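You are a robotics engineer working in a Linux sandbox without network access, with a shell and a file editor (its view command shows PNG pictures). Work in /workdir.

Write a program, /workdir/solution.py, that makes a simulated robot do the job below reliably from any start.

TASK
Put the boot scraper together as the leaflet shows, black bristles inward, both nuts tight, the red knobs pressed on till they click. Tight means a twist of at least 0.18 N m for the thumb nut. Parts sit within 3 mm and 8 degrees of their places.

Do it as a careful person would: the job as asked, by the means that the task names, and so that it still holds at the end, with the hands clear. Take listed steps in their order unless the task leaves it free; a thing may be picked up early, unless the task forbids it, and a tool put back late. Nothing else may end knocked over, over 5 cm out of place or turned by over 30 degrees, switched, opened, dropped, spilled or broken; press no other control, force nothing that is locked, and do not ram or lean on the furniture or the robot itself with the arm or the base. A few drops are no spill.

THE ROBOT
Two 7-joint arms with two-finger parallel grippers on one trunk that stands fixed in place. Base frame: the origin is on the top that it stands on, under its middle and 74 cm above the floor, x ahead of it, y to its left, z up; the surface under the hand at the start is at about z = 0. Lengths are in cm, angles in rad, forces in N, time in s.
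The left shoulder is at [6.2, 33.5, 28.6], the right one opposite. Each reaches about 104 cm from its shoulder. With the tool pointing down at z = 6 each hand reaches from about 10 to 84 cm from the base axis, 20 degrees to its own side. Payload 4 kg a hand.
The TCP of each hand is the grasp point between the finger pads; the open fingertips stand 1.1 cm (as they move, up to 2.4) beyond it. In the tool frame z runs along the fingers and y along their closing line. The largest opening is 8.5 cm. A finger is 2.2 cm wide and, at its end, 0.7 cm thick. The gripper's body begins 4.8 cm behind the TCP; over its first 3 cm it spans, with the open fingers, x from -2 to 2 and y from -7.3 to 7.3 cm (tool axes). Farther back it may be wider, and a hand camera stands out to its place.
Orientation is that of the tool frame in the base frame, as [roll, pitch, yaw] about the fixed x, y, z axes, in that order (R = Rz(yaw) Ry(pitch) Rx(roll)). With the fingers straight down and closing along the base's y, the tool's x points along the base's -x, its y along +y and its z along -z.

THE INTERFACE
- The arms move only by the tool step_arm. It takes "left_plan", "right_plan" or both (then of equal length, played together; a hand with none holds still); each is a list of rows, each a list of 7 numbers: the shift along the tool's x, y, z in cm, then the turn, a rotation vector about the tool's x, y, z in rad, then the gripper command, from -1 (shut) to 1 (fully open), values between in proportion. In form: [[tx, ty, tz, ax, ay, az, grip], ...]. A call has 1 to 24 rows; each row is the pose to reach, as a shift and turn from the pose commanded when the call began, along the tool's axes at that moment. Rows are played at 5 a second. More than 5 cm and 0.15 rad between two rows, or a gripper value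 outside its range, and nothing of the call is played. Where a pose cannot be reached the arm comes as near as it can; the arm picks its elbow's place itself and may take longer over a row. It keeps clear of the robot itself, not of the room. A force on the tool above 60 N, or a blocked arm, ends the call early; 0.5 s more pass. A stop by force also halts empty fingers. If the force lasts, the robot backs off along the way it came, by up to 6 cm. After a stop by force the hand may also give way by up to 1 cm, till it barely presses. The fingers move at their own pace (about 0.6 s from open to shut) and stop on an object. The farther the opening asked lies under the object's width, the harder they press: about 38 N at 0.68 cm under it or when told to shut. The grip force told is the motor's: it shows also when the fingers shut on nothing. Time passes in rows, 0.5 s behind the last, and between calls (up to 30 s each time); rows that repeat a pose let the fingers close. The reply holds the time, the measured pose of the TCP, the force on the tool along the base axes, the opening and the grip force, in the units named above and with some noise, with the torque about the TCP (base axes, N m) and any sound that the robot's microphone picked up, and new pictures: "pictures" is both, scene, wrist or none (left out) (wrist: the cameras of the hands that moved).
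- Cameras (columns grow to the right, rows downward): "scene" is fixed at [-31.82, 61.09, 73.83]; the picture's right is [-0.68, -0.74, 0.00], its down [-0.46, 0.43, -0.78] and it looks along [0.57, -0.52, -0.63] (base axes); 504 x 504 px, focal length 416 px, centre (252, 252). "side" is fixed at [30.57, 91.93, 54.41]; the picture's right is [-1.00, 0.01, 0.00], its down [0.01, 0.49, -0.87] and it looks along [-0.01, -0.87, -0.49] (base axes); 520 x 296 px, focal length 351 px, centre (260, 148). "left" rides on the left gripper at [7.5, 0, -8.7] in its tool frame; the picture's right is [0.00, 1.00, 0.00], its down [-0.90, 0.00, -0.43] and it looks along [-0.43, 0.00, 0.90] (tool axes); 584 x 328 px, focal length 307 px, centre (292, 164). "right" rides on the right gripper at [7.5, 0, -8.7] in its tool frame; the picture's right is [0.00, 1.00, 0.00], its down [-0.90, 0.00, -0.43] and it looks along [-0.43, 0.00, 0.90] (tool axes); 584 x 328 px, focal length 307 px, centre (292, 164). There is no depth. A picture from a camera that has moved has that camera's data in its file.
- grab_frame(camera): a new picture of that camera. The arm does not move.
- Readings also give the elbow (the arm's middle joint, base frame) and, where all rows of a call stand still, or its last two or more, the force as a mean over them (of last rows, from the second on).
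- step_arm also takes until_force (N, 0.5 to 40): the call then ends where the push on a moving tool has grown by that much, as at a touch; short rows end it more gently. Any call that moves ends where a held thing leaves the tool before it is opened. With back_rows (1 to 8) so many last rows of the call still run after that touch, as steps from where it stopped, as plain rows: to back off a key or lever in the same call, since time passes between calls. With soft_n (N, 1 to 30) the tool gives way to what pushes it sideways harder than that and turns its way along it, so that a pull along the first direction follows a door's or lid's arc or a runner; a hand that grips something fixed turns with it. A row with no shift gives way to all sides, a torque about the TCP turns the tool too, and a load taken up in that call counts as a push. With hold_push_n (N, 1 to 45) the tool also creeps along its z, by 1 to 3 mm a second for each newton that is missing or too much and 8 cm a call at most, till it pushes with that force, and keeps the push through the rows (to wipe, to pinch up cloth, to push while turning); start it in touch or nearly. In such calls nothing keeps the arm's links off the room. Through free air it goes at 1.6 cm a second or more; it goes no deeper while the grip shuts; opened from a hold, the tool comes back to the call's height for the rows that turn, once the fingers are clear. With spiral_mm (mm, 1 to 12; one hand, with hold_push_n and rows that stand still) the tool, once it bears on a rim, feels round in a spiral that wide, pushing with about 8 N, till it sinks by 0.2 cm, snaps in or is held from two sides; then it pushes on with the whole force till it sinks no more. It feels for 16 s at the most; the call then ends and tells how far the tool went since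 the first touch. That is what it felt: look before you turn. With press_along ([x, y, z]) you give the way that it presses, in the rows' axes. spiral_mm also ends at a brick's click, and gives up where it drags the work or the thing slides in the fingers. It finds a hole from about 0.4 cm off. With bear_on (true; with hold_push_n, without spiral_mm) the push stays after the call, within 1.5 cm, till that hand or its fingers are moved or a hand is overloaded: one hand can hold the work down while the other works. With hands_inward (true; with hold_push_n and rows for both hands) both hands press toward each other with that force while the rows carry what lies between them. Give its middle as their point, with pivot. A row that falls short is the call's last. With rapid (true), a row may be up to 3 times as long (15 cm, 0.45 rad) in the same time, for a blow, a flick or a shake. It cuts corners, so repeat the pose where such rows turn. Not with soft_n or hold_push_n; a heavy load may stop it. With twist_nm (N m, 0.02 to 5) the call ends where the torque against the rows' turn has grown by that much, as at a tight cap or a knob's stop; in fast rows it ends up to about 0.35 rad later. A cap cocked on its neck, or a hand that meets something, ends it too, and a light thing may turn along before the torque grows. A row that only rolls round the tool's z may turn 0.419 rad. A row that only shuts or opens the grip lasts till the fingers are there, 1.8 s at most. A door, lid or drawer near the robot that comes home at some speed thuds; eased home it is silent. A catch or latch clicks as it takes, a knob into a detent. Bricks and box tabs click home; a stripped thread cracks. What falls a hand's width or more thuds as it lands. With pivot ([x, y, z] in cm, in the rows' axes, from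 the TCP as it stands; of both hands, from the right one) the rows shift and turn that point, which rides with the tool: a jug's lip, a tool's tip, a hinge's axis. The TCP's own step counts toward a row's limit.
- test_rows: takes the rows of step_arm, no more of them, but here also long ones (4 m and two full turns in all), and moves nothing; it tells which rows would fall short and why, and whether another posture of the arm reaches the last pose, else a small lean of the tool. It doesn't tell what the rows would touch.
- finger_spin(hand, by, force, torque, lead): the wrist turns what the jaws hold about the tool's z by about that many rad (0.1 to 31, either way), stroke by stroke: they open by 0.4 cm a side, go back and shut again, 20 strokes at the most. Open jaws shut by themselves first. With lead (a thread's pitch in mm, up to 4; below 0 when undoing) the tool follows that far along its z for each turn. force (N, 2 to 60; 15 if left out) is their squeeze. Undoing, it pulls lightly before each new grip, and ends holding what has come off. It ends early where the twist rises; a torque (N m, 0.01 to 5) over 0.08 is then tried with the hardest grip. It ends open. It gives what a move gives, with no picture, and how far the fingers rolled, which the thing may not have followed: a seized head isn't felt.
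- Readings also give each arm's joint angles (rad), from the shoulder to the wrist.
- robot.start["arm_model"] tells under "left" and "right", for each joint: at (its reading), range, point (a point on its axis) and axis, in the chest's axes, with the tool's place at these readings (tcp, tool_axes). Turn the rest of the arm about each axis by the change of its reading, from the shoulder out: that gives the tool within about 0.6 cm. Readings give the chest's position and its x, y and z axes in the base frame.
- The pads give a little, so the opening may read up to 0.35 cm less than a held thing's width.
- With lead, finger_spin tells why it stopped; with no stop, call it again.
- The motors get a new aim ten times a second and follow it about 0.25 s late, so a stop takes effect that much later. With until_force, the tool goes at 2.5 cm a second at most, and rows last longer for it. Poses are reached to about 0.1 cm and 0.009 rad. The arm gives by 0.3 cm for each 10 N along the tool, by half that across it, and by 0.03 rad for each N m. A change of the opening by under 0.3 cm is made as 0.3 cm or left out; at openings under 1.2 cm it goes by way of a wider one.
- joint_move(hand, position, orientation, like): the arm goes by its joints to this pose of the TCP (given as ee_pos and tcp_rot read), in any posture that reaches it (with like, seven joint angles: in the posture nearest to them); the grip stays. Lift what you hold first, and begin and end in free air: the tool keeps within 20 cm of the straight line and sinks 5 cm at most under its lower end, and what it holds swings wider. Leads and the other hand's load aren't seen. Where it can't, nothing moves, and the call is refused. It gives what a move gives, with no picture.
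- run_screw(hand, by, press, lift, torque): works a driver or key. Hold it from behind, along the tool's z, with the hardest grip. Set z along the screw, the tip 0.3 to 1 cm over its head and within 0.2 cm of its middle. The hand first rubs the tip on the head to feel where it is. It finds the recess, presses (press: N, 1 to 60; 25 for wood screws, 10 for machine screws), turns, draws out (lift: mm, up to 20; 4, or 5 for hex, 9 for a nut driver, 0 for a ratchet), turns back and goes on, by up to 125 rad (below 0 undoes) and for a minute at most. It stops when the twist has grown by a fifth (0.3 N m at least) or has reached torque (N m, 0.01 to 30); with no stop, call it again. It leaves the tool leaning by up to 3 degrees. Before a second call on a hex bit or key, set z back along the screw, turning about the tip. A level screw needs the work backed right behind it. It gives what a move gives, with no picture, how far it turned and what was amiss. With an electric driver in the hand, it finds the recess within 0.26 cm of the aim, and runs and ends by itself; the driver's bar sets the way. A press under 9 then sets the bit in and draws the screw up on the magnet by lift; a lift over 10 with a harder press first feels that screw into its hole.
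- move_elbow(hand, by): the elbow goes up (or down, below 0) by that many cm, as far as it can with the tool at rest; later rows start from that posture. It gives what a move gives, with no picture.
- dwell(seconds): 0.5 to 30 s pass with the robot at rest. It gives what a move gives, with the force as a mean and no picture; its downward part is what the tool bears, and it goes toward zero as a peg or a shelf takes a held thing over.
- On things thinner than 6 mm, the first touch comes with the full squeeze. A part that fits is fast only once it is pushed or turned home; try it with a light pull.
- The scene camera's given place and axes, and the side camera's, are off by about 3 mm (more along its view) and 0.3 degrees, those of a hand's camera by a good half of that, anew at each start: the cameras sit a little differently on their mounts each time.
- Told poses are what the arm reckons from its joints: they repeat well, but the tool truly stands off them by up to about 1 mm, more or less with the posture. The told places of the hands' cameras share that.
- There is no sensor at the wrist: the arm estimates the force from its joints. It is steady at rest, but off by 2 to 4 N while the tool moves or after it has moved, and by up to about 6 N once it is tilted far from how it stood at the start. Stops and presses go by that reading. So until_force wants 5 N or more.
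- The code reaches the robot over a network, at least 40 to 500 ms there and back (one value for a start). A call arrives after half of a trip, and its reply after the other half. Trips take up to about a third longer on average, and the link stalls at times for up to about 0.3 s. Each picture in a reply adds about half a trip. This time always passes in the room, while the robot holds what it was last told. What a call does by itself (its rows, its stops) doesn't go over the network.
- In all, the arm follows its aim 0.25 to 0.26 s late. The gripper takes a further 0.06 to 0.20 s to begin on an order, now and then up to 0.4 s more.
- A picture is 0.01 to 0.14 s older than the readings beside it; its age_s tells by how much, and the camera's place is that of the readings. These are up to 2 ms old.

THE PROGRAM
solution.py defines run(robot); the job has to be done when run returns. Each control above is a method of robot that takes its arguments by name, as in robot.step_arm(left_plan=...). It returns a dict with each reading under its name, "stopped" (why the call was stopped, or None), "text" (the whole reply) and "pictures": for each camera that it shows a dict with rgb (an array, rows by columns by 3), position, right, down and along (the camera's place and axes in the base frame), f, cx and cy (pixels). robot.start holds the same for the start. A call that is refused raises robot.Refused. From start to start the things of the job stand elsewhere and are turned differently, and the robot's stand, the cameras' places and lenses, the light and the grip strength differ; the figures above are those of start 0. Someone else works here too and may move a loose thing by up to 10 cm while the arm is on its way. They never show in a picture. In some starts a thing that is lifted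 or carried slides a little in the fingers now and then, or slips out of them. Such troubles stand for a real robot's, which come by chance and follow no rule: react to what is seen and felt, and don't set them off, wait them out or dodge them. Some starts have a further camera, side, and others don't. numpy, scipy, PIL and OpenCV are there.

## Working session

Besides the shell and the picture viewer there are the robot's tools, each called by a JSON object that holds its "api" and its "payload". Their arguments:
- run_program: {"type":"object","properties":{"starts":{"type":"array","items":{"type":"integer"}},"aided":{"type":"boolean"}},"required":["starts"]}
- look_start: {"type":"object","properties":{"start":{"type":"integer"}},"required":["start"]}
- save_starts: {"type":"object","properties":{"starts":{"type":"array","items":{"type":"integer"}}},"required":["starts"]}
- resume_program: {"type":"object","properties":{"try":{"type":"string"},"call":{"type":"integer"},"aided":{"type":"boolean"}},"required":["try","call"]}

Start 0 reads:
time: 0.0
left_ee_pos: [54.14, 40.46, 27.43]
left_tcp_rot: [3.142, 0.002, 3.141]
left_ft_force: [0.0, 0.0, 0.0]
left_moment: [0.0, 0.0, 0.0]
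left_finger_gap: 8.53
left_finger_force: 0.0
left_joint angles: [0.358, 0.536, 0.857, 1.403, -0.403, 1.381, -2.635]
left_elbow: [26.8, 26.09, 64.5]
right_ee_pos: [49.88, -33.49, 27.43]
right_tcp_rot: [3.142, 0.0, -3.14]
right_ft_force: [0.0, 0.0, 0.0]
right_moment: [0.0, 0.0, 0.0]
right_finger_gap: 8.53
right_finger_force: 0.0
right_joint angles: [-0.658, 0.534, -1.031, 1.525, 0.464, 1.346, 2.726]
right_elbow: [22.01, -46.5, 65.1]
chest position: [0.01, -0.0, 28.58]
chest axes: [[1.0, 0.0, 0.0], [0.0, 1.0, 0.0], [0.0, 0.0, 1.0]]
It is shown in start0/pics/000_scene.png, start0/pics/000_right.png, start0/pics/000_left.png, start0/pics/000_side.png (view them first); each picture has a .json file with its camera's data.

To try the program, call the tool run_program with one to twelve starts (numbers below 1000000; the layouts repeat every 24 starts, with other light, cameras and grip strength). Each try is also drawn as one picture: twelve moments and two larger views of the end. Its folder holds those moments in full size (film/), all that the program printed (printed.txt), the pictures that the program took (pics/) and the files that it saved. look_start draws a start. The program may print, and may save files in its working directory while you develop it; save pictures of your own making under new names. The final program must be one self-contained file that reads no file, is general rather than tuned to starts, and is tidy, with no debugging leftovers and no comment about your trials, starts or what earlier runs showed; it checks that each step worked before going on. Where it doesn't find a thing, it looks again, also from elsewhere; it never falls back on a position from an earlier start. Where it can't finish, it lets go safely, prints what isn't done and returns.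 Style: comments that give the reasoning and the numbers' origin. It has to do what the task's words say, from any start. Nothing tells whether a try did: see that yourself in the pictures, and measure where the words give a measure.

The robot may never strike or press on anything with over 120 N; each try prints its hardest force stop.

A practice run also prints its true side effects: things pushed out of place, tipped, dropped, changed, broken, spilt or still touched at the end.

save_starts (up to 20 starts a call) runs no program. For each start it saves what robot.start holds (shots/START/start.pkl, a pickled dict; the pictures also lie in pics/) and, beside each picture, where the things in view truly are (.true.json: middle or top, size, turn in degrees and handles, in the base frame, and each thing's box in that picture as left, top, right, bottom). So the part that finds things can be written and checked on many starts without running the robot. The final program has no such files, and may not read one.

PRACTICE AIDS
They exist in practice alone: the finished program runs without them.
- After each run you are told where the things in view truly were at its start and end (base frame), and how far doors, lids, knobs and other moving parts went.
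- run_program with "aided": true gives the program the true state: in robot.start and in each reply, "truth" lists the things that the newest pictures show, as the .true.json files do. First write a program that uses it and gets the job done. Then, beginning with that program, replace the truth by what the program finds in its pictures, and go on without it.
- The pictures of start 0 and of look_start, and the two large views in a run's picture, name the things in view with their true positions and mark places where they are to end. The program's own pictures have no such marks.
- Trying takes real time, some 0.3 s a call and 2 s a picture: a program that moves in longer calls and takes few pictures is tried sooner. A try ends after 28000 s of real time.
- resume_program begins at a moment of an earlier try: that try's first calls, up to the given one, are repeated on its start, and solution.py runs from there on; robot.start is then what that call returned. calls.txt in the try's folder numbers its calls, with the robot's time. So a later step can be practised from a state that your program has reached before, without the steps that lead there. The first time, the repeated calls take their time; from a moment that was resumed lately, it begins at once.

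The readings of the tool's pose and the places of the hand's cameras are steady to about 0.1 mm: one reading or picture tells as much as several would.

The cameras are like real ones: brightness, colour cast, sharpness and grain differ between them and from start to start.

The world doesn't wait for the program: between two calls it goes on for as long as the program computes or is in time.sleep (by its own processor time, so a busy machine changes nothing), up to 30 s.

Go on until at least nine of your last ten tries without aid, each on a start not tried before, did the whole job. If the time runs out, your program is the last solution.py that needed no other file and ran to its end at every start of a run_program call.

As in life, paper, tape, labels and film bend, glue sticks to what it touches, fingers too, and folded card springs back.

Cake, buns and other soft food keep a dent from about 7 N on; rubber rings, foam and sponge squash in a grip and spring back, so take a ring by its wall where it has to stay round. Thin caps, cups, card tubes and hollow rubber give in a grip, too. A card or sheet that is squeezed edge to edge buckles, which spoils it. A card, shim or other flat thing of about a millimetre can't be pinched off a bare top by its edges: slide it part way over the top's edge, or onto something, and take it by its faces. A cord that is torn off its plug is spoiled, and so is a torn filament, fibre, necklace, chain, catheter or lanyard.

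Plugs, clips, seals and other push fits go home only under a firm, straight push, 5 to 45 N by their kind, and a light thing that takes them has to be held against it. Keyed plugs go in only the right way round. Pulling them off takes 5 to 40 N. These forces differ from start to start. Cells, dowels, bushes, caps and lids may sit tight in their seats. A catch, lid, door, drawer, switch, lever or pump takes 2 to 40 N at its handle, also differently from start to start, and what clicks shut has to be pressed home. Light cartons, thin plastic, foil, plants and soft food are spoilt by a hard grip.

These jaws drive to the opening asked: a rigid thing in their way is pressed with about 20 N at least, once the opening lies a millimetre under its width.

```bash
cd /workdir; ls -laR . | head -60; for f in start0/pics/*.json; do echo $f; cat $f; echo; done; nproc; free -g; python3 -V
```

```text
.:
total 16
drwxr-xr-x  4 agent agent 4096 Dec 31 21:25 .
drwxr-xr-x 22 root  root  4096 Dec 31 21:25 ..
drwxr-xr-x  2 agent agent 4096 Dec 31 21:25 pics
drwxr-xr-x  3 agent agent 4096 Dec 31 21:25 start0

./pics:
total 8
drwxr-xr-x 2 agent agent 4096 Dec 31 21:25 .
drwxr-xr-x 4 agent agent 4096 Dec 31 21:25 ..

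./start0:
total 12
drwxr-xr-x 3 agent agent 4096 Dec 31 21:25 .
drwxr-xr-x 4 agent agent 4096 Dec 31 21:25 ..
drwxr-xr-x 2 agent agent 4096 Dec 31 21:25 pics

./start0/pics:
total 1096
drwxr-xr-x 2 agent agent   4096 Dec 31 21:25 .
drwxr-xr-x 3 agent agent   4096 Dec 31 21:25 ..
-rw-r--r-- 1 agent agent    190 Jan  1  1970 000_left.json
-rw-r--r-- 1 agent agent 239012 Jan  1  1970 000_left.png
-rw-r--r-- 1 agent agent    195 Jan  1  1970 000_right.json
-rw-r--r-- 1 agent agent 243292 Jan  1  1970 000_right.png
-rw-r--r-- 1 agent agent    196 Jan  1  1970 000_scene.json
-rw-r--r-- 1 agent agent 369720 Jan  1  1970 000_scene.png
-rw-r--r-- 1 agent agent    192 Jan  1  1970 000_side.json
-rw-r--r-- 1 agent agent 236677 Jan  1  1970 000_side.png
start0/pics/000_left.json
{"position": [46.62, 40.42, 36.07], "right": [0.0, 1.0, -0.0008], "down": [0.9017, 0.0003, 0.4324], "along": [0.4324, -0.0008, -0.9017], "f": 307.4, "cx": 292.0, "cy": 164.0, "age_s": 0.045}
start0/pics/000_right.json
{"position": [42.36, -33.47, 36.11], "right": [-0.0017, 1.0, -0.0015], "down": [0.9023, 0.0021, 0.4312], "along": [0.4312, -0.0006, -0.9023], "f": 307.4, "cx": 292.0, "cy": 164.0, "age_s": 0.029}
start0/pics/000_scene.json
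{"position": [-31.82, 61.09, 73.83], "right": [-0.6765, -0.7365, 0.0], "down": [-0.4649, 0.427, -0.7756], "along": [0.5712, -0.5246, -0.6313], "f": 416.4, "cx": 252.0, "cy": 252.0, "age_s": 0.033}
start0/pics/000_side.json
{"position": [30.57, 91.93, 54.41], "right": [-0.9999, 0.012, 0.0], "down": [0.0059, 0.489, -0.8723], "along": [-0.0105, -0.8722, -0.489], "f": 351.0, "cx": 260.0, "cy": 148.0, "age_s": 0.037}
2
               total        used        free      shared  buff/cache   available
Mem:               3           0           3           0           0           3
Swap:              0           0           0
Python 3.13.15
```

View /workdir/start0/pics/000_scene.png

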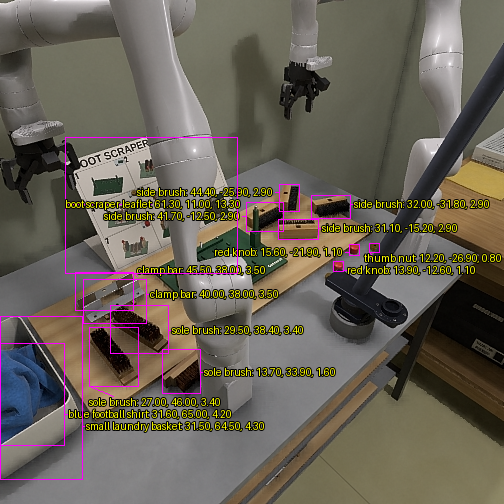

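View /workdir/start0/pics/000_right.png

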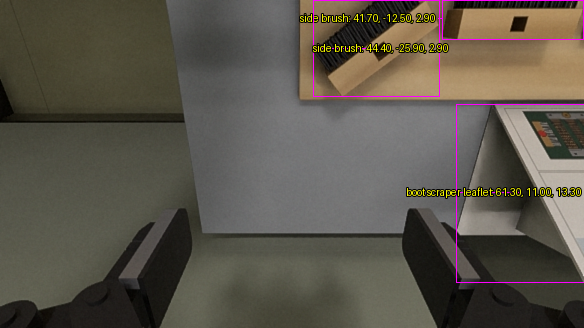

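View /workdir/start0/pics/000_left.png

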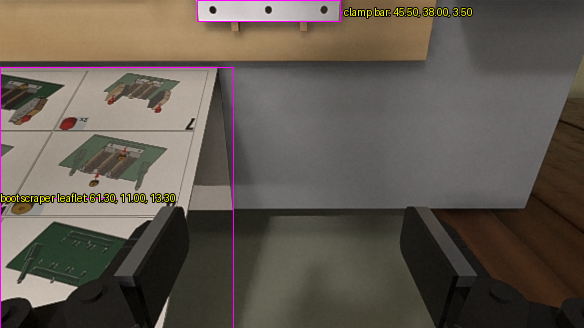

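View /workdir/start0/pics/000_side.png

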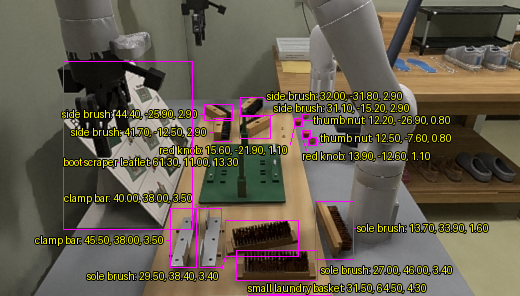

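{"api": "save_starts", "payload": {"starts": [0,1,2,3,4,5,6,7,8,9,10,11,12,13,14,15,16,17,18,19]}}

```text
shots/0: start.pkl, pics/000_scene.true.json, pics/000_right.true.json, pics/000_left.true.json, pics/000_side.true.json
shots/1: start.pkl, pics/000_scene.true.json, pics/000_right.true.json, pics/000_left.true.json, pics/000_side.true.json
shots/2: start.pkl, pics/000_scene.true.json, pics/000_right.true.json, pics/000_left.true.json, pics/000_side.true.json
shots/3: start.pkl, pics/000_scene.true.json, pics/000_right.true.json, pics/000_left.true.json, pics/000_side.true.json
shots/4: start.pkl, pics/000_scene.true.json, pics/000_right.true.json, pics/000_left.true.json, pics/000_side.true.json
shots/5: start.pkl, pics/000_scene.true.json, pics/000_right.true.json, pics/000_left.true.json, pics/000_side.true.json
shots/6: start.pkl, pics/000_scene.true.json, pics/000_right.true.json, pics/000_left.true.json, pics/000_side.true.json
shots/7: start.pkl, pics/000_scene.true.json, pics/000_right.true.json, pics/000_left.true.json, pics/000_side.true.json
shots/8: start.pkl, pics/000_scene.true.json, pics/000_right.true.json, pics/000_left.true.json, pics/000_side.true.json
shots/9: start.pkl, pics/000_scene.true.json, pics/000_right.true.json, pics/000_left.true.json, pics/000_side.true.json
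shots/10: start.pkl, pics/000_scene.true.json, pics/000_right.true.json, pics/000_left.true.json, pics/000_side.true.json
shots/11: start.pkl, pics/000_scene.true.json, pics/000_right.true.json, pics/000_left.true.json, pics/000_side.true.json
shots/12: start.pkl, pics/000_scene.true.json, pics/000_right.true.json, pics/000_left.true.json, pics/000_side.true.json
shots/13: start.pkl, pics/000_scene.true.json, pics/000_right.true.json, pics/000_left.true.json, pics/000_side.true.json
shots/14: start.pkl, pics/000_scene.true.json, pics/000_right.true.json, pics/000_left.true.json, pics/000_side.true.json
shots/15: start.pkl, pics/000_scene.true.json, pics/000_right.true.json, pics/000_left.true.json, pics/000_side.true.json
shots/16: start.pkl, pics/000_scene.true.json, pics/000_right.true.json, pics/000_left.true.json, pics/000_side.true.json
shots/17: start.pkl, pics/000_scene.true.json, pics/000_right.true.json, pics/000_left.true.json, pics/000_side.true.json
shots/18: start.pkl, pics/000_scene.true.json, pics/000_right.true.json, pics/000_left.true.json, pics/000_side.true.json
shots/19: start.pkl, pics/000_scene.true.json, pics/000_right.true.json, pics/000_left.true.json, pics/000_side.true.json
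```

{"api": "save_starts", "payload": {"starts": [20,21,22,23]}}

```text
shots/20: start.pkl, pics/000_scene.true.json, pics/000_right.true.json, pics/000_left.true.json, pics/000_side.true.json
shots/21: start.pkl, pics/000_scene.true.json, pics/000_right.true.json, pics/000_left.true.json, pics/000_side.true.json
shots/22: start.pkl, pics/000_scene.true.json, pics/000_right.true.json, pics/000_left.true.json, pics/000_side.true.json
shots/23: start.pkl, pics/000_scene.true.json, pics/000_right.true.json, pics/000_left.true.json, pics/000_side.true.json
```

```bash
cd /workdir; ls shots/0 shots/0/pics; cat shots/0/pics/000_scene.true.json; echo; python3 -c "
import pickle
d=pickle.load(open('shots/0/start.pkl','rb'))
for k,v in d.items():
    if k=='pictures':
        for c,p in v.items(): print(c,{a:(b if a!='rgb' else b.shape) for a,b in p.items()})
    else: print(k,repr(v))
"
```

```text
shots/0:
pics
start.pkl

shots/0/pics:
000_left.json
000_left.png
000_left.true.json
000_right.json
000_right.png
000_right.true.json
000_scene.json
000_scene.png
000_scene.true.json
000_side.json
000_side.png
000_side.true.json
{"time_s": 0.0, "things": [{"name": "sole brush", "centre": [29.5, 38.4, 3.4], "size": [3.2, 14.9, 4.4], "yaw": 104.0, "tilt": 0, "foot_top_z": [1.2, 5.6], "box": [110, 305, 168, 353]}, {"name": "sole brush", "centre": [13.7, 33.9, 1.6], "size": [3.2, 14.9, 4.4], "yaw": -174.0, "tilt": 92, "foot_top_z": [-0.1, 3.3], "box": [162, 349, 200, 393]}, {"name": "sole brush", "centre": [27.0, 46.0, 3.4], "size": [3.2, 14.9, 4.4], "yaw": -90.0, "tilt": 0, "foot_top_z": [1.2, 5.6], "box": [89, 327, 138, 386]}, {"name": "clamp bar", "centre": [40.0, 38.0, 3.5], "size": [14.0, 2.9, 3.0], "yaw": -90.0, "tilt": 0, "foot_top_z": [2.0, 5.0], "box": [83, 279, 146, 323]},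 {"name": "clamp bar", "centre": [45.5, 38.0, 3.5], "size": [14.0, 2.9, 3.0], "yaw": 90.0, "tilt": 0, "foot_top_z": [2.0, 5.0], "box": [75, 272, 133, 310]}, {"name": "side brush", "centre": [31.1, -15.2, 2.9], "size": [5.2, 11.0, 3.4], "yaw": -39.0, "tilt": 0, "foot_top_z": [1.2, 4.6], "box": [278, 219, 318, 239]}, {"name": "side brush", "centre": [32.0, -31.8, 2.9], "size": [5.2, 11.0, 3.4], "yaw": 157.0, "tilt": 0, "foot_top_z": [1.2, 4.6], "box": [311, 195, 350, 218]}, {"name": "side brush", "centre": [41.7, -12.5, 2.9], "size": [5.2, 11.0, 3.4], "yaw": 180.0, "tilt": 0, "foot_top_z": [1.2, 4.6], "box": [246, 202, 283, 231]}, {"name": "side brush", "centre": [44.4, -25.9, 2.9], "size": [5.2, 11.0, 3.4], "yaw": -142.0, "tilt": 0, "foot_top_z": [1.2, 4.6], "box": [279, 184, 299, 211]}, {"name": "thumb nut", "centre": [12.5, -7.6, 0.8], "size": [2.7, 2.6, 1.6], "yaw": 113.0, "tilt": 0, "foot_top_z": [0.0, 1.6]}, {"name": "red knob", "centre": [15.6, -21.9, 1.1], "size": [2.6, 2.6, 2.1], "yaw": -69.0, "tilt": 0, "foot_top_z": [0.0, 2.1], "box": [349, 244, 359, 255]}, {"name": "thumb nut", "centre": [12.2, -26.9, 0.8], "size": [2.7, 2.6, 1.6], "yaw": -121.0, "tilt": 0, "foot_top_z": [0.0, 1.6], "box": [369, 243, 379, 252]}, {"name": "red knob", "centre": [13.9, -12.6, 1.1], "size": [2.6, 2.6, 2.1], "yaw": 131.0, "tilt": 0, "foot_top_z": [0.0, 2.1], "box": [333, 261, 343, 271]}, {"name": "boot scraper leaflet", "centre": [61.3, 11.0, 13.3], "size": [42.0, 19.3, 26.5], "yaw": -90.0, "tilt": 0, "foot_top_z": [0.0, 26.5], "box": [65, 137, 237, 273]}, {"name": "blue football shirt", "centre": [31.6, 65.0, 4.2], "corners": [[21.6, 71.2, 1.7], [26.0, 57.0, 1.1], [42.5, 58.0, 1.2], [37.7, 71.2, 1.6]], "top_z": 13.1, "own_corners": [[25.2, 65.7, 0.6], [33.1, 67.4, 0.5], [34.4, 57.6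, 3.0], [26.1, 70.1, 0.5]], "lies_open": 0.15, "neck": [40.9, 59.0, 0.6], "box": [0, 343, 64, 445]}, {"name": "small laundry basket", "centre": [31.5, 64.5, 4.3], "size": [16.0, 27.0, 8.5], "yaw": -90.0, "tilt": 0, "foot_top_z": [0.0, 8.5], "box": [0, 316, 82, 479]}]}
stopped None
text 'time: 0.0\nleft_ee_pos: [54.14, 40.46, 27.43]\nleft_tcp_rot: [3.142, 0.002, 3.141]\nleft_ft_force: [0.0, 0.0, 0.0]\nleft_moment: [0.0, 0.0, 0.0]\nleft_finger_gap: 8.53\nleft_finger_force: 0.0\nleft_joint angles: [0.358, 0.536, 0.857, 1.403, -0.403, 1.381, -2.635]\nleft_elbow: [26.8, 26.09, 64.5]\nright_ee_pos: [49.88, -33.49, 27.43]\nright_tcp_rot: [3.142, 0.0, -3.14]\nright_ft_force: [0.0, 0.0, 0.0]\nright_moment: [0.0, 0.0, 0.0]\nright_finger_gap: 8.53\nright_finger_force: 0.0\nright_joint angles: [-0.658, 0.534, -1.031, 1.525, 0.464, 1.346, 2.726]\nright_elbow: [22.01, -46.5, 65.1]\nchest position: [0.01, -0.0, 28.58]\nchest axes: [[1.0, 0.0, 0.0], [0.0, 1.0, 0.0], [0.0, 0.0, 1.0]]'
time 0.0
left_ee_pos [54.14, 40.46, 27.43]
left_tcp_rot [3.142, 0.002, 3.141]
left_ft_force [0.0, 0.0, 0.0]
left_moment [0.0, 0.0, 0.0]
left_finger_gap 8.53
left_finger_force 0.0
left_joint angles [0.358, 0.536, 0.857, 1.403, -0.403, 1.381, -2.635]
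left_elbow [26.8, 26.09, 64.5]
right_ee_pos [49.88, -33.49, 27.43]
right_tcp_rot [3.142, 0.0, -3.14]
right_ft_force [0.0, 0.0, 0.0]
right_moment [0.0, 0.0, 0.0]
right_finger_gap 8.53
right_finger_force 0.0
right_joint angles [-0.658, 0.534, -1.031, 1.525, 0.464, 1.346, 2.726]
right_elbow [22.01, -46.5, 65.1]
chest position [0.01, -0.0, 28.58]
chest axes [[1.0, 0.0, 0.0], [0.0, 1.0, 0.0], [0.0, 0.0, 1.0]]
scene {'position': array([-31.82,  61.09,  73.83]), 'right': array([-0.6765, -0.7365,  0.    ]), 'down': array([-0.4649,  0.427 , -0.7756]), 'along': array([ 0.5712, -0.5246, -0.6313]), 'f': 416.4, 'cx': 252.0, 'cy': 252.0, 'age_s': 0.033, 'rgb': (504, 504, 3)}
right {'position': array([ 42.36, -33.47,  36.11]), 'right': array([-0.0017,  1.    , -0.0015]), 'down': array([0.9023, 0.0021, 0.4312]), 'along': array([ 4.312e-01, -6.000e-04, -9.023e-01]), 'f': 307.4, 'cx': 292.0, 'cy': 164.0, 'age_s': 0.029, 'rgb': (328, 584, 3)}
left {'position': array([46.62, 40.42, 36.07]), 'right': array([ 0.e+00,  1.e+00, -8.e-04]), 'down': array([9.017e-01, 3.000e-04, 4.324e-01]), 'along': array([ 4.324e-01, -8.000e-04, -9.017e-01]), 'f': 307.4, 'cx': 292.0, 'cy': 164.0, 'age_s': 0.045, 'rgb': (328, 584, 3)}
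side {'position': array([30.57, 91.93, 54.41]), 'right': array([-0.9999,  0.012 ,  0.    ]), 'down': array([ 0.0059,  0.489 , -0.8723]), 'along': array([-0.0105, -0.8722, -0.489 ]), 'f': 351.0, 'cx': 260.0, 'cy': 148.0, 'age_s': 0.037, 'rgb': (296, 520, 3)}
arm_model {'left': {'at': [0.35692, 0.53599, 0.85731, 1.40394, -0.40387, 1.38143, -2.63597], 'range': [[-3.05433, 3.05433], [-2.19911, 2.19911], [-3.05433, 3.05433], [0.03491, 2.53073], [-3.05433, 3.05433], [-2.04204, 2.04204], [-3.05433, 3.05433]], 'point': [[6.0, 33.0, -12.83], [6.19, 33.5, 0.0], [16.48, 30.35, 18.09], [26.79, 26.06, 35.93], [44.95, 35.42, 31.79], [54.07, 40.44, 29.82], [54.1, 40.44, 13.07]], 'axis': [[0.0, 0.0, -1.0], [0.3494, 0.937, 0.0], [0.4785, -0.1784, 0.8598], [-0.3804, 0.8404, 0.3861], [0.8599, 0.4751, -0.1867], [-0.4836, 0.8753, 0.0], [0.0014, 0.0007, -1.0]], 'slides': [False, False, False, False, False, False, False], 'tcp': [54.12, 40.45, -1.13], 'tool_axes': [[-1.0, 0.0008, -0.0014], [0.0008, 1.0, 0.0008], [0.0014, 0.0007, -1.0]]}, 'right': {'at': [-0.65816, 0.53337, -1.03114, 1.52594, 0.46373, 1.34617, 2.7269], 'range': [[-3.05433, 3.05433], [-2.19911, 2.19911], [-3.05433, 3.05433], [0.03491, 2.53073], [-3.05433, 3.05433], [-2.04204, 2.04204], [-3.05433, 3.05433]], 'point': [[6.0, -33.0, -12.83], [5.67, -33.43, 0.0], [13.74, -40.47, 18.12], [22.03, -46.47, 36.51], [40.45, -37.71, 32.16], [49.89, -33.52, 29.8], [49.89, -33.5, 13.06]], 'axis': [[0.0, 0.0, 1.0], [0.6116, 0.7912, 0.0], [-0.4022, 0.3109, -0.8611], [-0.2702, 0.8583, 0.4361], [-0.8919, -0.3938, 0.2223], [-0.4039, 0.9148, 0.0001], [-0.0003, -0.0002, 1.0]], 'slides': [False, False, False, False, False, False, False], 'tcp': [49.89, -33.5, -1.15], 'tool_axes': [[-1.0, -0.0011, -0.0003], [-0.0011, 1.0, 0.0002], [0.0003, 0.0002, -1.0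]]}}
```

```bash
cd /workdir; mkdir -p tmp; cat > tmp/mont.py <<'E'
import sys
from PIL import Image, ImageDraw
def mont(files,out,cols,scale=1.0,labels=None):
    ims=[Image.open(f).convert('RGB') for f in files]
    ims=[i.resize((int(i.width*scale),int(i.height*scale)),Image.LANCZOS) for i in ims]
    w=max(i.width for i in ims);h=max(i.height for i in ims)
    rows=(len(ims)+cols-1)//cols
    M=Image.new('RGB',(w*cols,h*rows))
    d=ImageDraw.Draw(M)
    for k,i in enumerate(ims):
        M.paste(i,((k%cols)*w,(k//cols)*h))
        d.text(((k%cols)*w+3,(k//cols)*h+3),labels[k] if labels else files[k][-28:],fill=(255,255,0))
    M.save(out)
if __name__=='__main__':
    mont(sys.argv[4:],sys.argv[1],int(sys.argv[2]),float(sys.argv[3]))
E
python3 tmp/mont.py tmp/a.png 3 1 shots/{0,1,2,3,4,5}/pics/000_scene.png
python3 - <<'E'
import json,pickle,glob
for s in range(24):
    T={}
    for f in glob.glob(f'/workdir/shots/{s}/pics/*.true.json'):
        for t in json.load(open(f))['things']:
            T[(t['name'],tuple(t['centre']))]=t
    d=pickle.load(open(f'/workdir/shots/{s}/start.pkl','rb'))
    print('==',s,d['left_ee_pos'],d['right_ee_pos'],d['chest position'],[ (c,d[c]['rgb'].shape[:2],d[c]['f']) for c in('scene','side','left','right') if c in d])
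    if s<5:
      for k in sorted(T):
        t=T[k]; print('   ',t['name'],t['centre'],t.get('size'),t.get('yaw'),t.get('tilt'))
E
```

```text
== 0 [54.14, 40.46, 27.43] [49.88, -33.49, 27.43] [0.01, -0.0, 28.58] []
    blue football shirt [31.6, 65.0, 4.2] None None None
    boot scraper leaflet [61.3, 11.0, 13.3] [42.0, 19.3, 26.5] -90.0 0
    clamp bar [40.0, 38.0, 3.5] [14.0, 2.9, 3.0] -90.0 0
    clamp bar [45.5, 38.0, 3.5] [14.0, 2.9, 3.0] 90.0 0
    red knob [13.9, -12.6, 1.1] [2.6, 2.6, 2.1] 131.0 0
    red knob [15.6, -21.9, 1.1] [2.6, 2.6, 2.1] -69.0 0
    side brush [31.1, -15.2, 2.9] [5.2, 11.0, 3.4] -39.0 0
    side brush [32.0, -31.8, 2.9] [5.2, 11.0, 3.4] 157.0 0
    side brush [41.7, -12.5, 2.9] [5.2, 11.0, 3.4] 180.0 0
    side brush [44.4, -25.9, 2.9] [5.2, 11.0, 3.4] -142.0 0
    small laundry basket [31.5, 64.5, 4.3] [16.0, 27.0, 8.5] -90.0 0
    sole brush [13.7, 33.9, 1.6] [3.2, 14.9, 4.4] -174.0 92
    sole brush [27.0, 46.0, 3.4] [3.2, 14.9, 4.4] -90.0 0
    sole brush [29.5, 38.4, 3.4] [3.2, 14.9, 4.4] 104.0 0
    thumb nut [12.2, -26.9, 0.8] [2.7, 2.6, 1.6] -121.0 0
    thumb nut [12.5, -7.6, 0.8] [2.7, 2.6, 1.6] 113.0 0
== 1 [41.78, 19.26, 34.81] [36.66, -8.56, 34.43] [-0.01, 0.0, 28.58] []
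    boot scraper base [51.0, -4.0, 8.3] [29.0, 21.0, 14.2] 180.0 0
    boot scraper board [51.0, -4.0, 1.0] [88.0, 34.0, 2.0] 180.0 0
    boot scraper leaflet [51.0, -31.3, 13.3] [42.0, 19.3, 26.5] 180.0 0
    clamp bar [78.0, -15.5, 3.5] [14.0, 2.9, 3.0] 0.0 0
    clamp bar [78.0, -10.0, 3.5] [14.0, 2.9, 3.0] 180.0 0
    red knob [9.4, 16.7, 1.1] [2.6, 2.6, 2.1] -131.0 0
    red knob [19.9, 9.2, 2.3] [2.6, 2.6, 2.1] -7.0 0
    side brush [11.3, -11.1, 2.9] [5.2, 11.0, 3.4] -79.0 0
    side brush [13.1, -22.3, 2.4] [5.2, 11.0, 3.4] 88.0 15
    side brush [13.5, -0.2, 2.9] [5.2, 11.0, 3.4] 90.0 0
    side brush [23.0, -0.9, 2.9] [5.2, 11.0, 3.4] -178.0 0
    sole brush [56.7, 12.8, 3.4] [3.2, 14.9, 4.4] -108.0 0
    sole brush [70.7, 4.3, 3.4] [3.2, 14.9, 4.4] 3.0 0
    sole brush [81.5, 12.3, 3.4] [3.2, 14.9, 4.4] 51.0 0
    thumb nut [12.9, 12.1, 2.0] [2.7, 2.6, 1.6] -171.0 0
    thumb nut [31.2, 7.8, 2.1] [2.7, 2.6, 1.6] 166.0 12
== 2 [42.11, 18.69, 32.6] [49.04, -23.45, 30.72] [-0.01, 0.01, 28.6] []
    boot scraper base [34.0, 11.0, 8.3] [29.0, 21.0, 14.2] -90.0 0
    boot scraper board [34.0, 11.0, 1.0] [88.0, 34.0, 2.0] -90.0 0
    boot scraper leaflet [61.3, 11.0, 13.3] [42.0, 19.3, 26.5] -90.0 0
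    clamp bar [39.9, 38.0, 3.5] [14.0, 2.9, 3.0] -90.0 0
    clamp bar [45.5, 38.0, 3.5] [14.0, 2.9, 3.0] 90.0 0
    red knob [12.3, -18.5, 1.1] [2.6, 2.6, 2.1] -154.0 0
    red knob [23.8, -15.0, 2.3] [2.6, 2.6, 2.1] -170.0 0
    side brush [30.2, -12.5, 2.9] [5.2, 11.0, 3.4] -180.0 0
    side brush [38.2, -26.0, 2.9] [5.2, 11.0, 3.4] -53.0 0
    side brush [41.7, -12.5, 2.9] [5.2, 11.0, 3.4] -180.0 0
    side brush [48.6, -17.4, 2.9] [5.2, 11.0, 3.4] 4.0 0
    sole brush [23.1, 31.6, 3.4] [3.2, 14.9, 4.4] -113.0 0
    sole brush [27.0, 39.0, 3.4] [3.2, 14.9, 4.4] -90.0 0
    sole brush [27.0, 46.0, 3.4] [3.2, 14.9, 4.4] -90.0 0
    thumb nut [16.1, -12.8, 1.3] [2.7, 2.6, 1.6] -35.0 59
    thumb nut [19.3, -34.0, 1.1] [2.7, 2.6, 1.6] 137.0 25
== 3 [49.65, 48.36, 28.14] [45.58, -5.63, 25.93] [-0.02, 0.01, 28.57] []
    boot scraper base [34.0, 16.0, 8.3] [29.0, 21.0, 14.2] -90.0 0
    boot scraper board [34.0, 16.0, 1.0] [88.0, 34.0, 2.0] -90.0 0
    boot scraper leaflet [61.3, 16.0, 13.3] [42.0, 19.3, 26.5] -90.0 0
    clamp bar [39.9, 43.0, 3.5] [14.0, 2.9, 3.0] -90.0 0
    clamp bar [45.5, 43.0, 3.5] [14.0, 2.9, 3.0] 90.0 0
    red knob [19.5, -10.6, 2.3] [2.6, 2.6, 2.1] 48.0 0
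    red knob [20.8, -22.0, 2.3] [2.6, 2.6, 2.1] -166.0 0
    side brush [30.2, -7.5, 2.9] [5.2, 11.0, 3.4] -180.0 0
    side brush [32.2, -21.2, 2.9] [5.2, 11.0, 3.4] 123.0 0
    side brush [40.7, -7.9, 2.9] [5.2, 11.0, 3.4] 73.0 0
    side brush [45.2, -24.9, 2.9] [5.2, 11.0, 3.4] 152.0 0
    sole brush [19.8, 44.3, 3.4] [3.2, 14.9, 4.4] 89.0 0
    sole brush [23.6, 34.9, 3.4] [3.2, 14.9, 4.4] -88.0 0
    sole brush [27.0, 51.0, 3.4] [3.2, 14.9, 4.4] -90.0 0
    thumb nut [13.9, -23.4, 0.8] [2.7, 2.6, 1.6] -10.0 0
    thumb nut [18.7, -1.3, 2.0] [2.7, 2.6, 1.6] 143.0 0
== 4 [44.49, 11.62, 28.59] [49.34, -35.84, 25.6] [0.0, 0.01, 28.59] []
    boot scraper base [34.0, 1.0, 8.3] [29.0, 21.0, 14.2] -90.0 0
    boot scraper board [34.0, 1.0, 1.0] [88.0, 34.0, 2.0] -90.0 0
    boot scraper leaflet [61.3, 1.0, 13.3] [42.0, 19.3, 26.5] -90.0 0
    clamp bar [39.9, 28.0, 3.5] [14.0, 2.9, 3.0] -90.0 0
    clamp bar [45.5, 28.0, 3.5] [14.0, 2.9, 3.0] 90.0 0
    red knob [18.5, -26.1, 2.3] [2.6, 2.6, 2.1] 91.0 0
    red knob [23.8, -33.0, 2.3] [2.6, 2.6, 2.1] 17.0 0
    side brush [30.2, -22.5, 2.9] [5.2, 11.0, 3.4] -180.0 0
    side brush [32.4, -39.7, 2.9] [5.2, 11.0, 3.4] -15.0 0
    side brush [40.3, -25.9, 2.9] [5.2, 11.0, 3.4] -77.0 0
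    side brush [48.1, -36.0, 2.9] [5.2, 11.0, 3.4] -87.0 0
    sole brush [27.0, 22.0, 3.4] [3.2, 14.9, 4.4] -90.0 0
    sole brush [27.0, 29.0, 3.4] [3.2, 14.9, 4.4] -90.0 0
    sole brush [27.0, 36.0, 3.4] [3.2, 14.9, 4.4] -90.0 0
    thumb nut [16.0, -30.6, 1.3] [2.7, 2.6, 1.6] -3.0 57
    thumb nut [17.7, -20.0, 2.0] [2.7, 2.6, 1.6] -113.0 0
== 5 [54.29, 1.26, 28.62] [54.19, -47.36, 25.68] [-0.01, -0.01, 28.6] []
== 6 [43.71, 14.27, 33.37] [43.75, -14.32, 34.5] [-0.01, -0.01, 28.58] []
== 7 [45.67, -5.82, 36.69] [16.95, -66.21, 31.91] [-0.01, -0.0, 28.59] []
== 8 [51.46, 51.14, 28.06] [37.58, -1.1, 36.08] [0.01, -0.01, 28.58] []
== 9 [49.2, 31.94, 29.5] [44.8, -10.37, 31.73] [-0.0, -0.0, 28.58] []
== 10 [36.12, 10.65, 34.92] [49.4, -22.64, 31.41] [0.01, -0.01, 28.57] []
== 11 [45.37, -7.42, 36.64] [42.82, -50.81, 34.28] [0.01, -0.02, 28.6] []
== 12 [45.87, -3.06, 36.62] [46.17, -42.51, 34.62] [-0.01, -0.0, 28.56] []
== 13 [46.47, 28.16, 34.36] [43.66, -14.51, 35.02] [-0.0, 0.01, 28.59] []
== 14 [44.46, 11.84, 33.05] [44.9, -30.64, 32.8] [-0.0, 0.01, 28.58] []
== 15 [47.91, 25.58, 33.56] [43.41, -15.19, 35.6] [0.01, -0.0, 28.58] []
== 16 [45.88, 3.13, 36.62] [42.69, -38.74, 34.86] [0.01, -0.0, 28.58] []
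== 17 [43.03, 16.37, 27.98] [43.36, -15.22, 27.03] [-0.0, 0.01, 28.58] []
== 18 [43.05, 40.69, 29.11] [37.3, -4.28, 35.75] [-0.01, -0.0, 28.58] []
== 19 [37.59, 26.55, 35.36] [36.69, -8.28, 35.37] [-0.0, 0.01, 28.58] []
== 20 [41.01, 20.79, 29.55] [48.55, -24.4, 25.78] [0.01, 0.0, 28.57] []
== 21 [45.35, -7.71, 32.69] [43.48, -51.09, 30.79] [0.01, 0.01, 28.59] []
== 22 [45.8, 4.12, 36.61] [43.75, -47.49, 28.23] [0.0, -0.0, 28.58] []
== 23 [48.57, 24.43, 31.46] [49.91, -33.55, 24.45] [0.0, 0.01, 28.58] []
```

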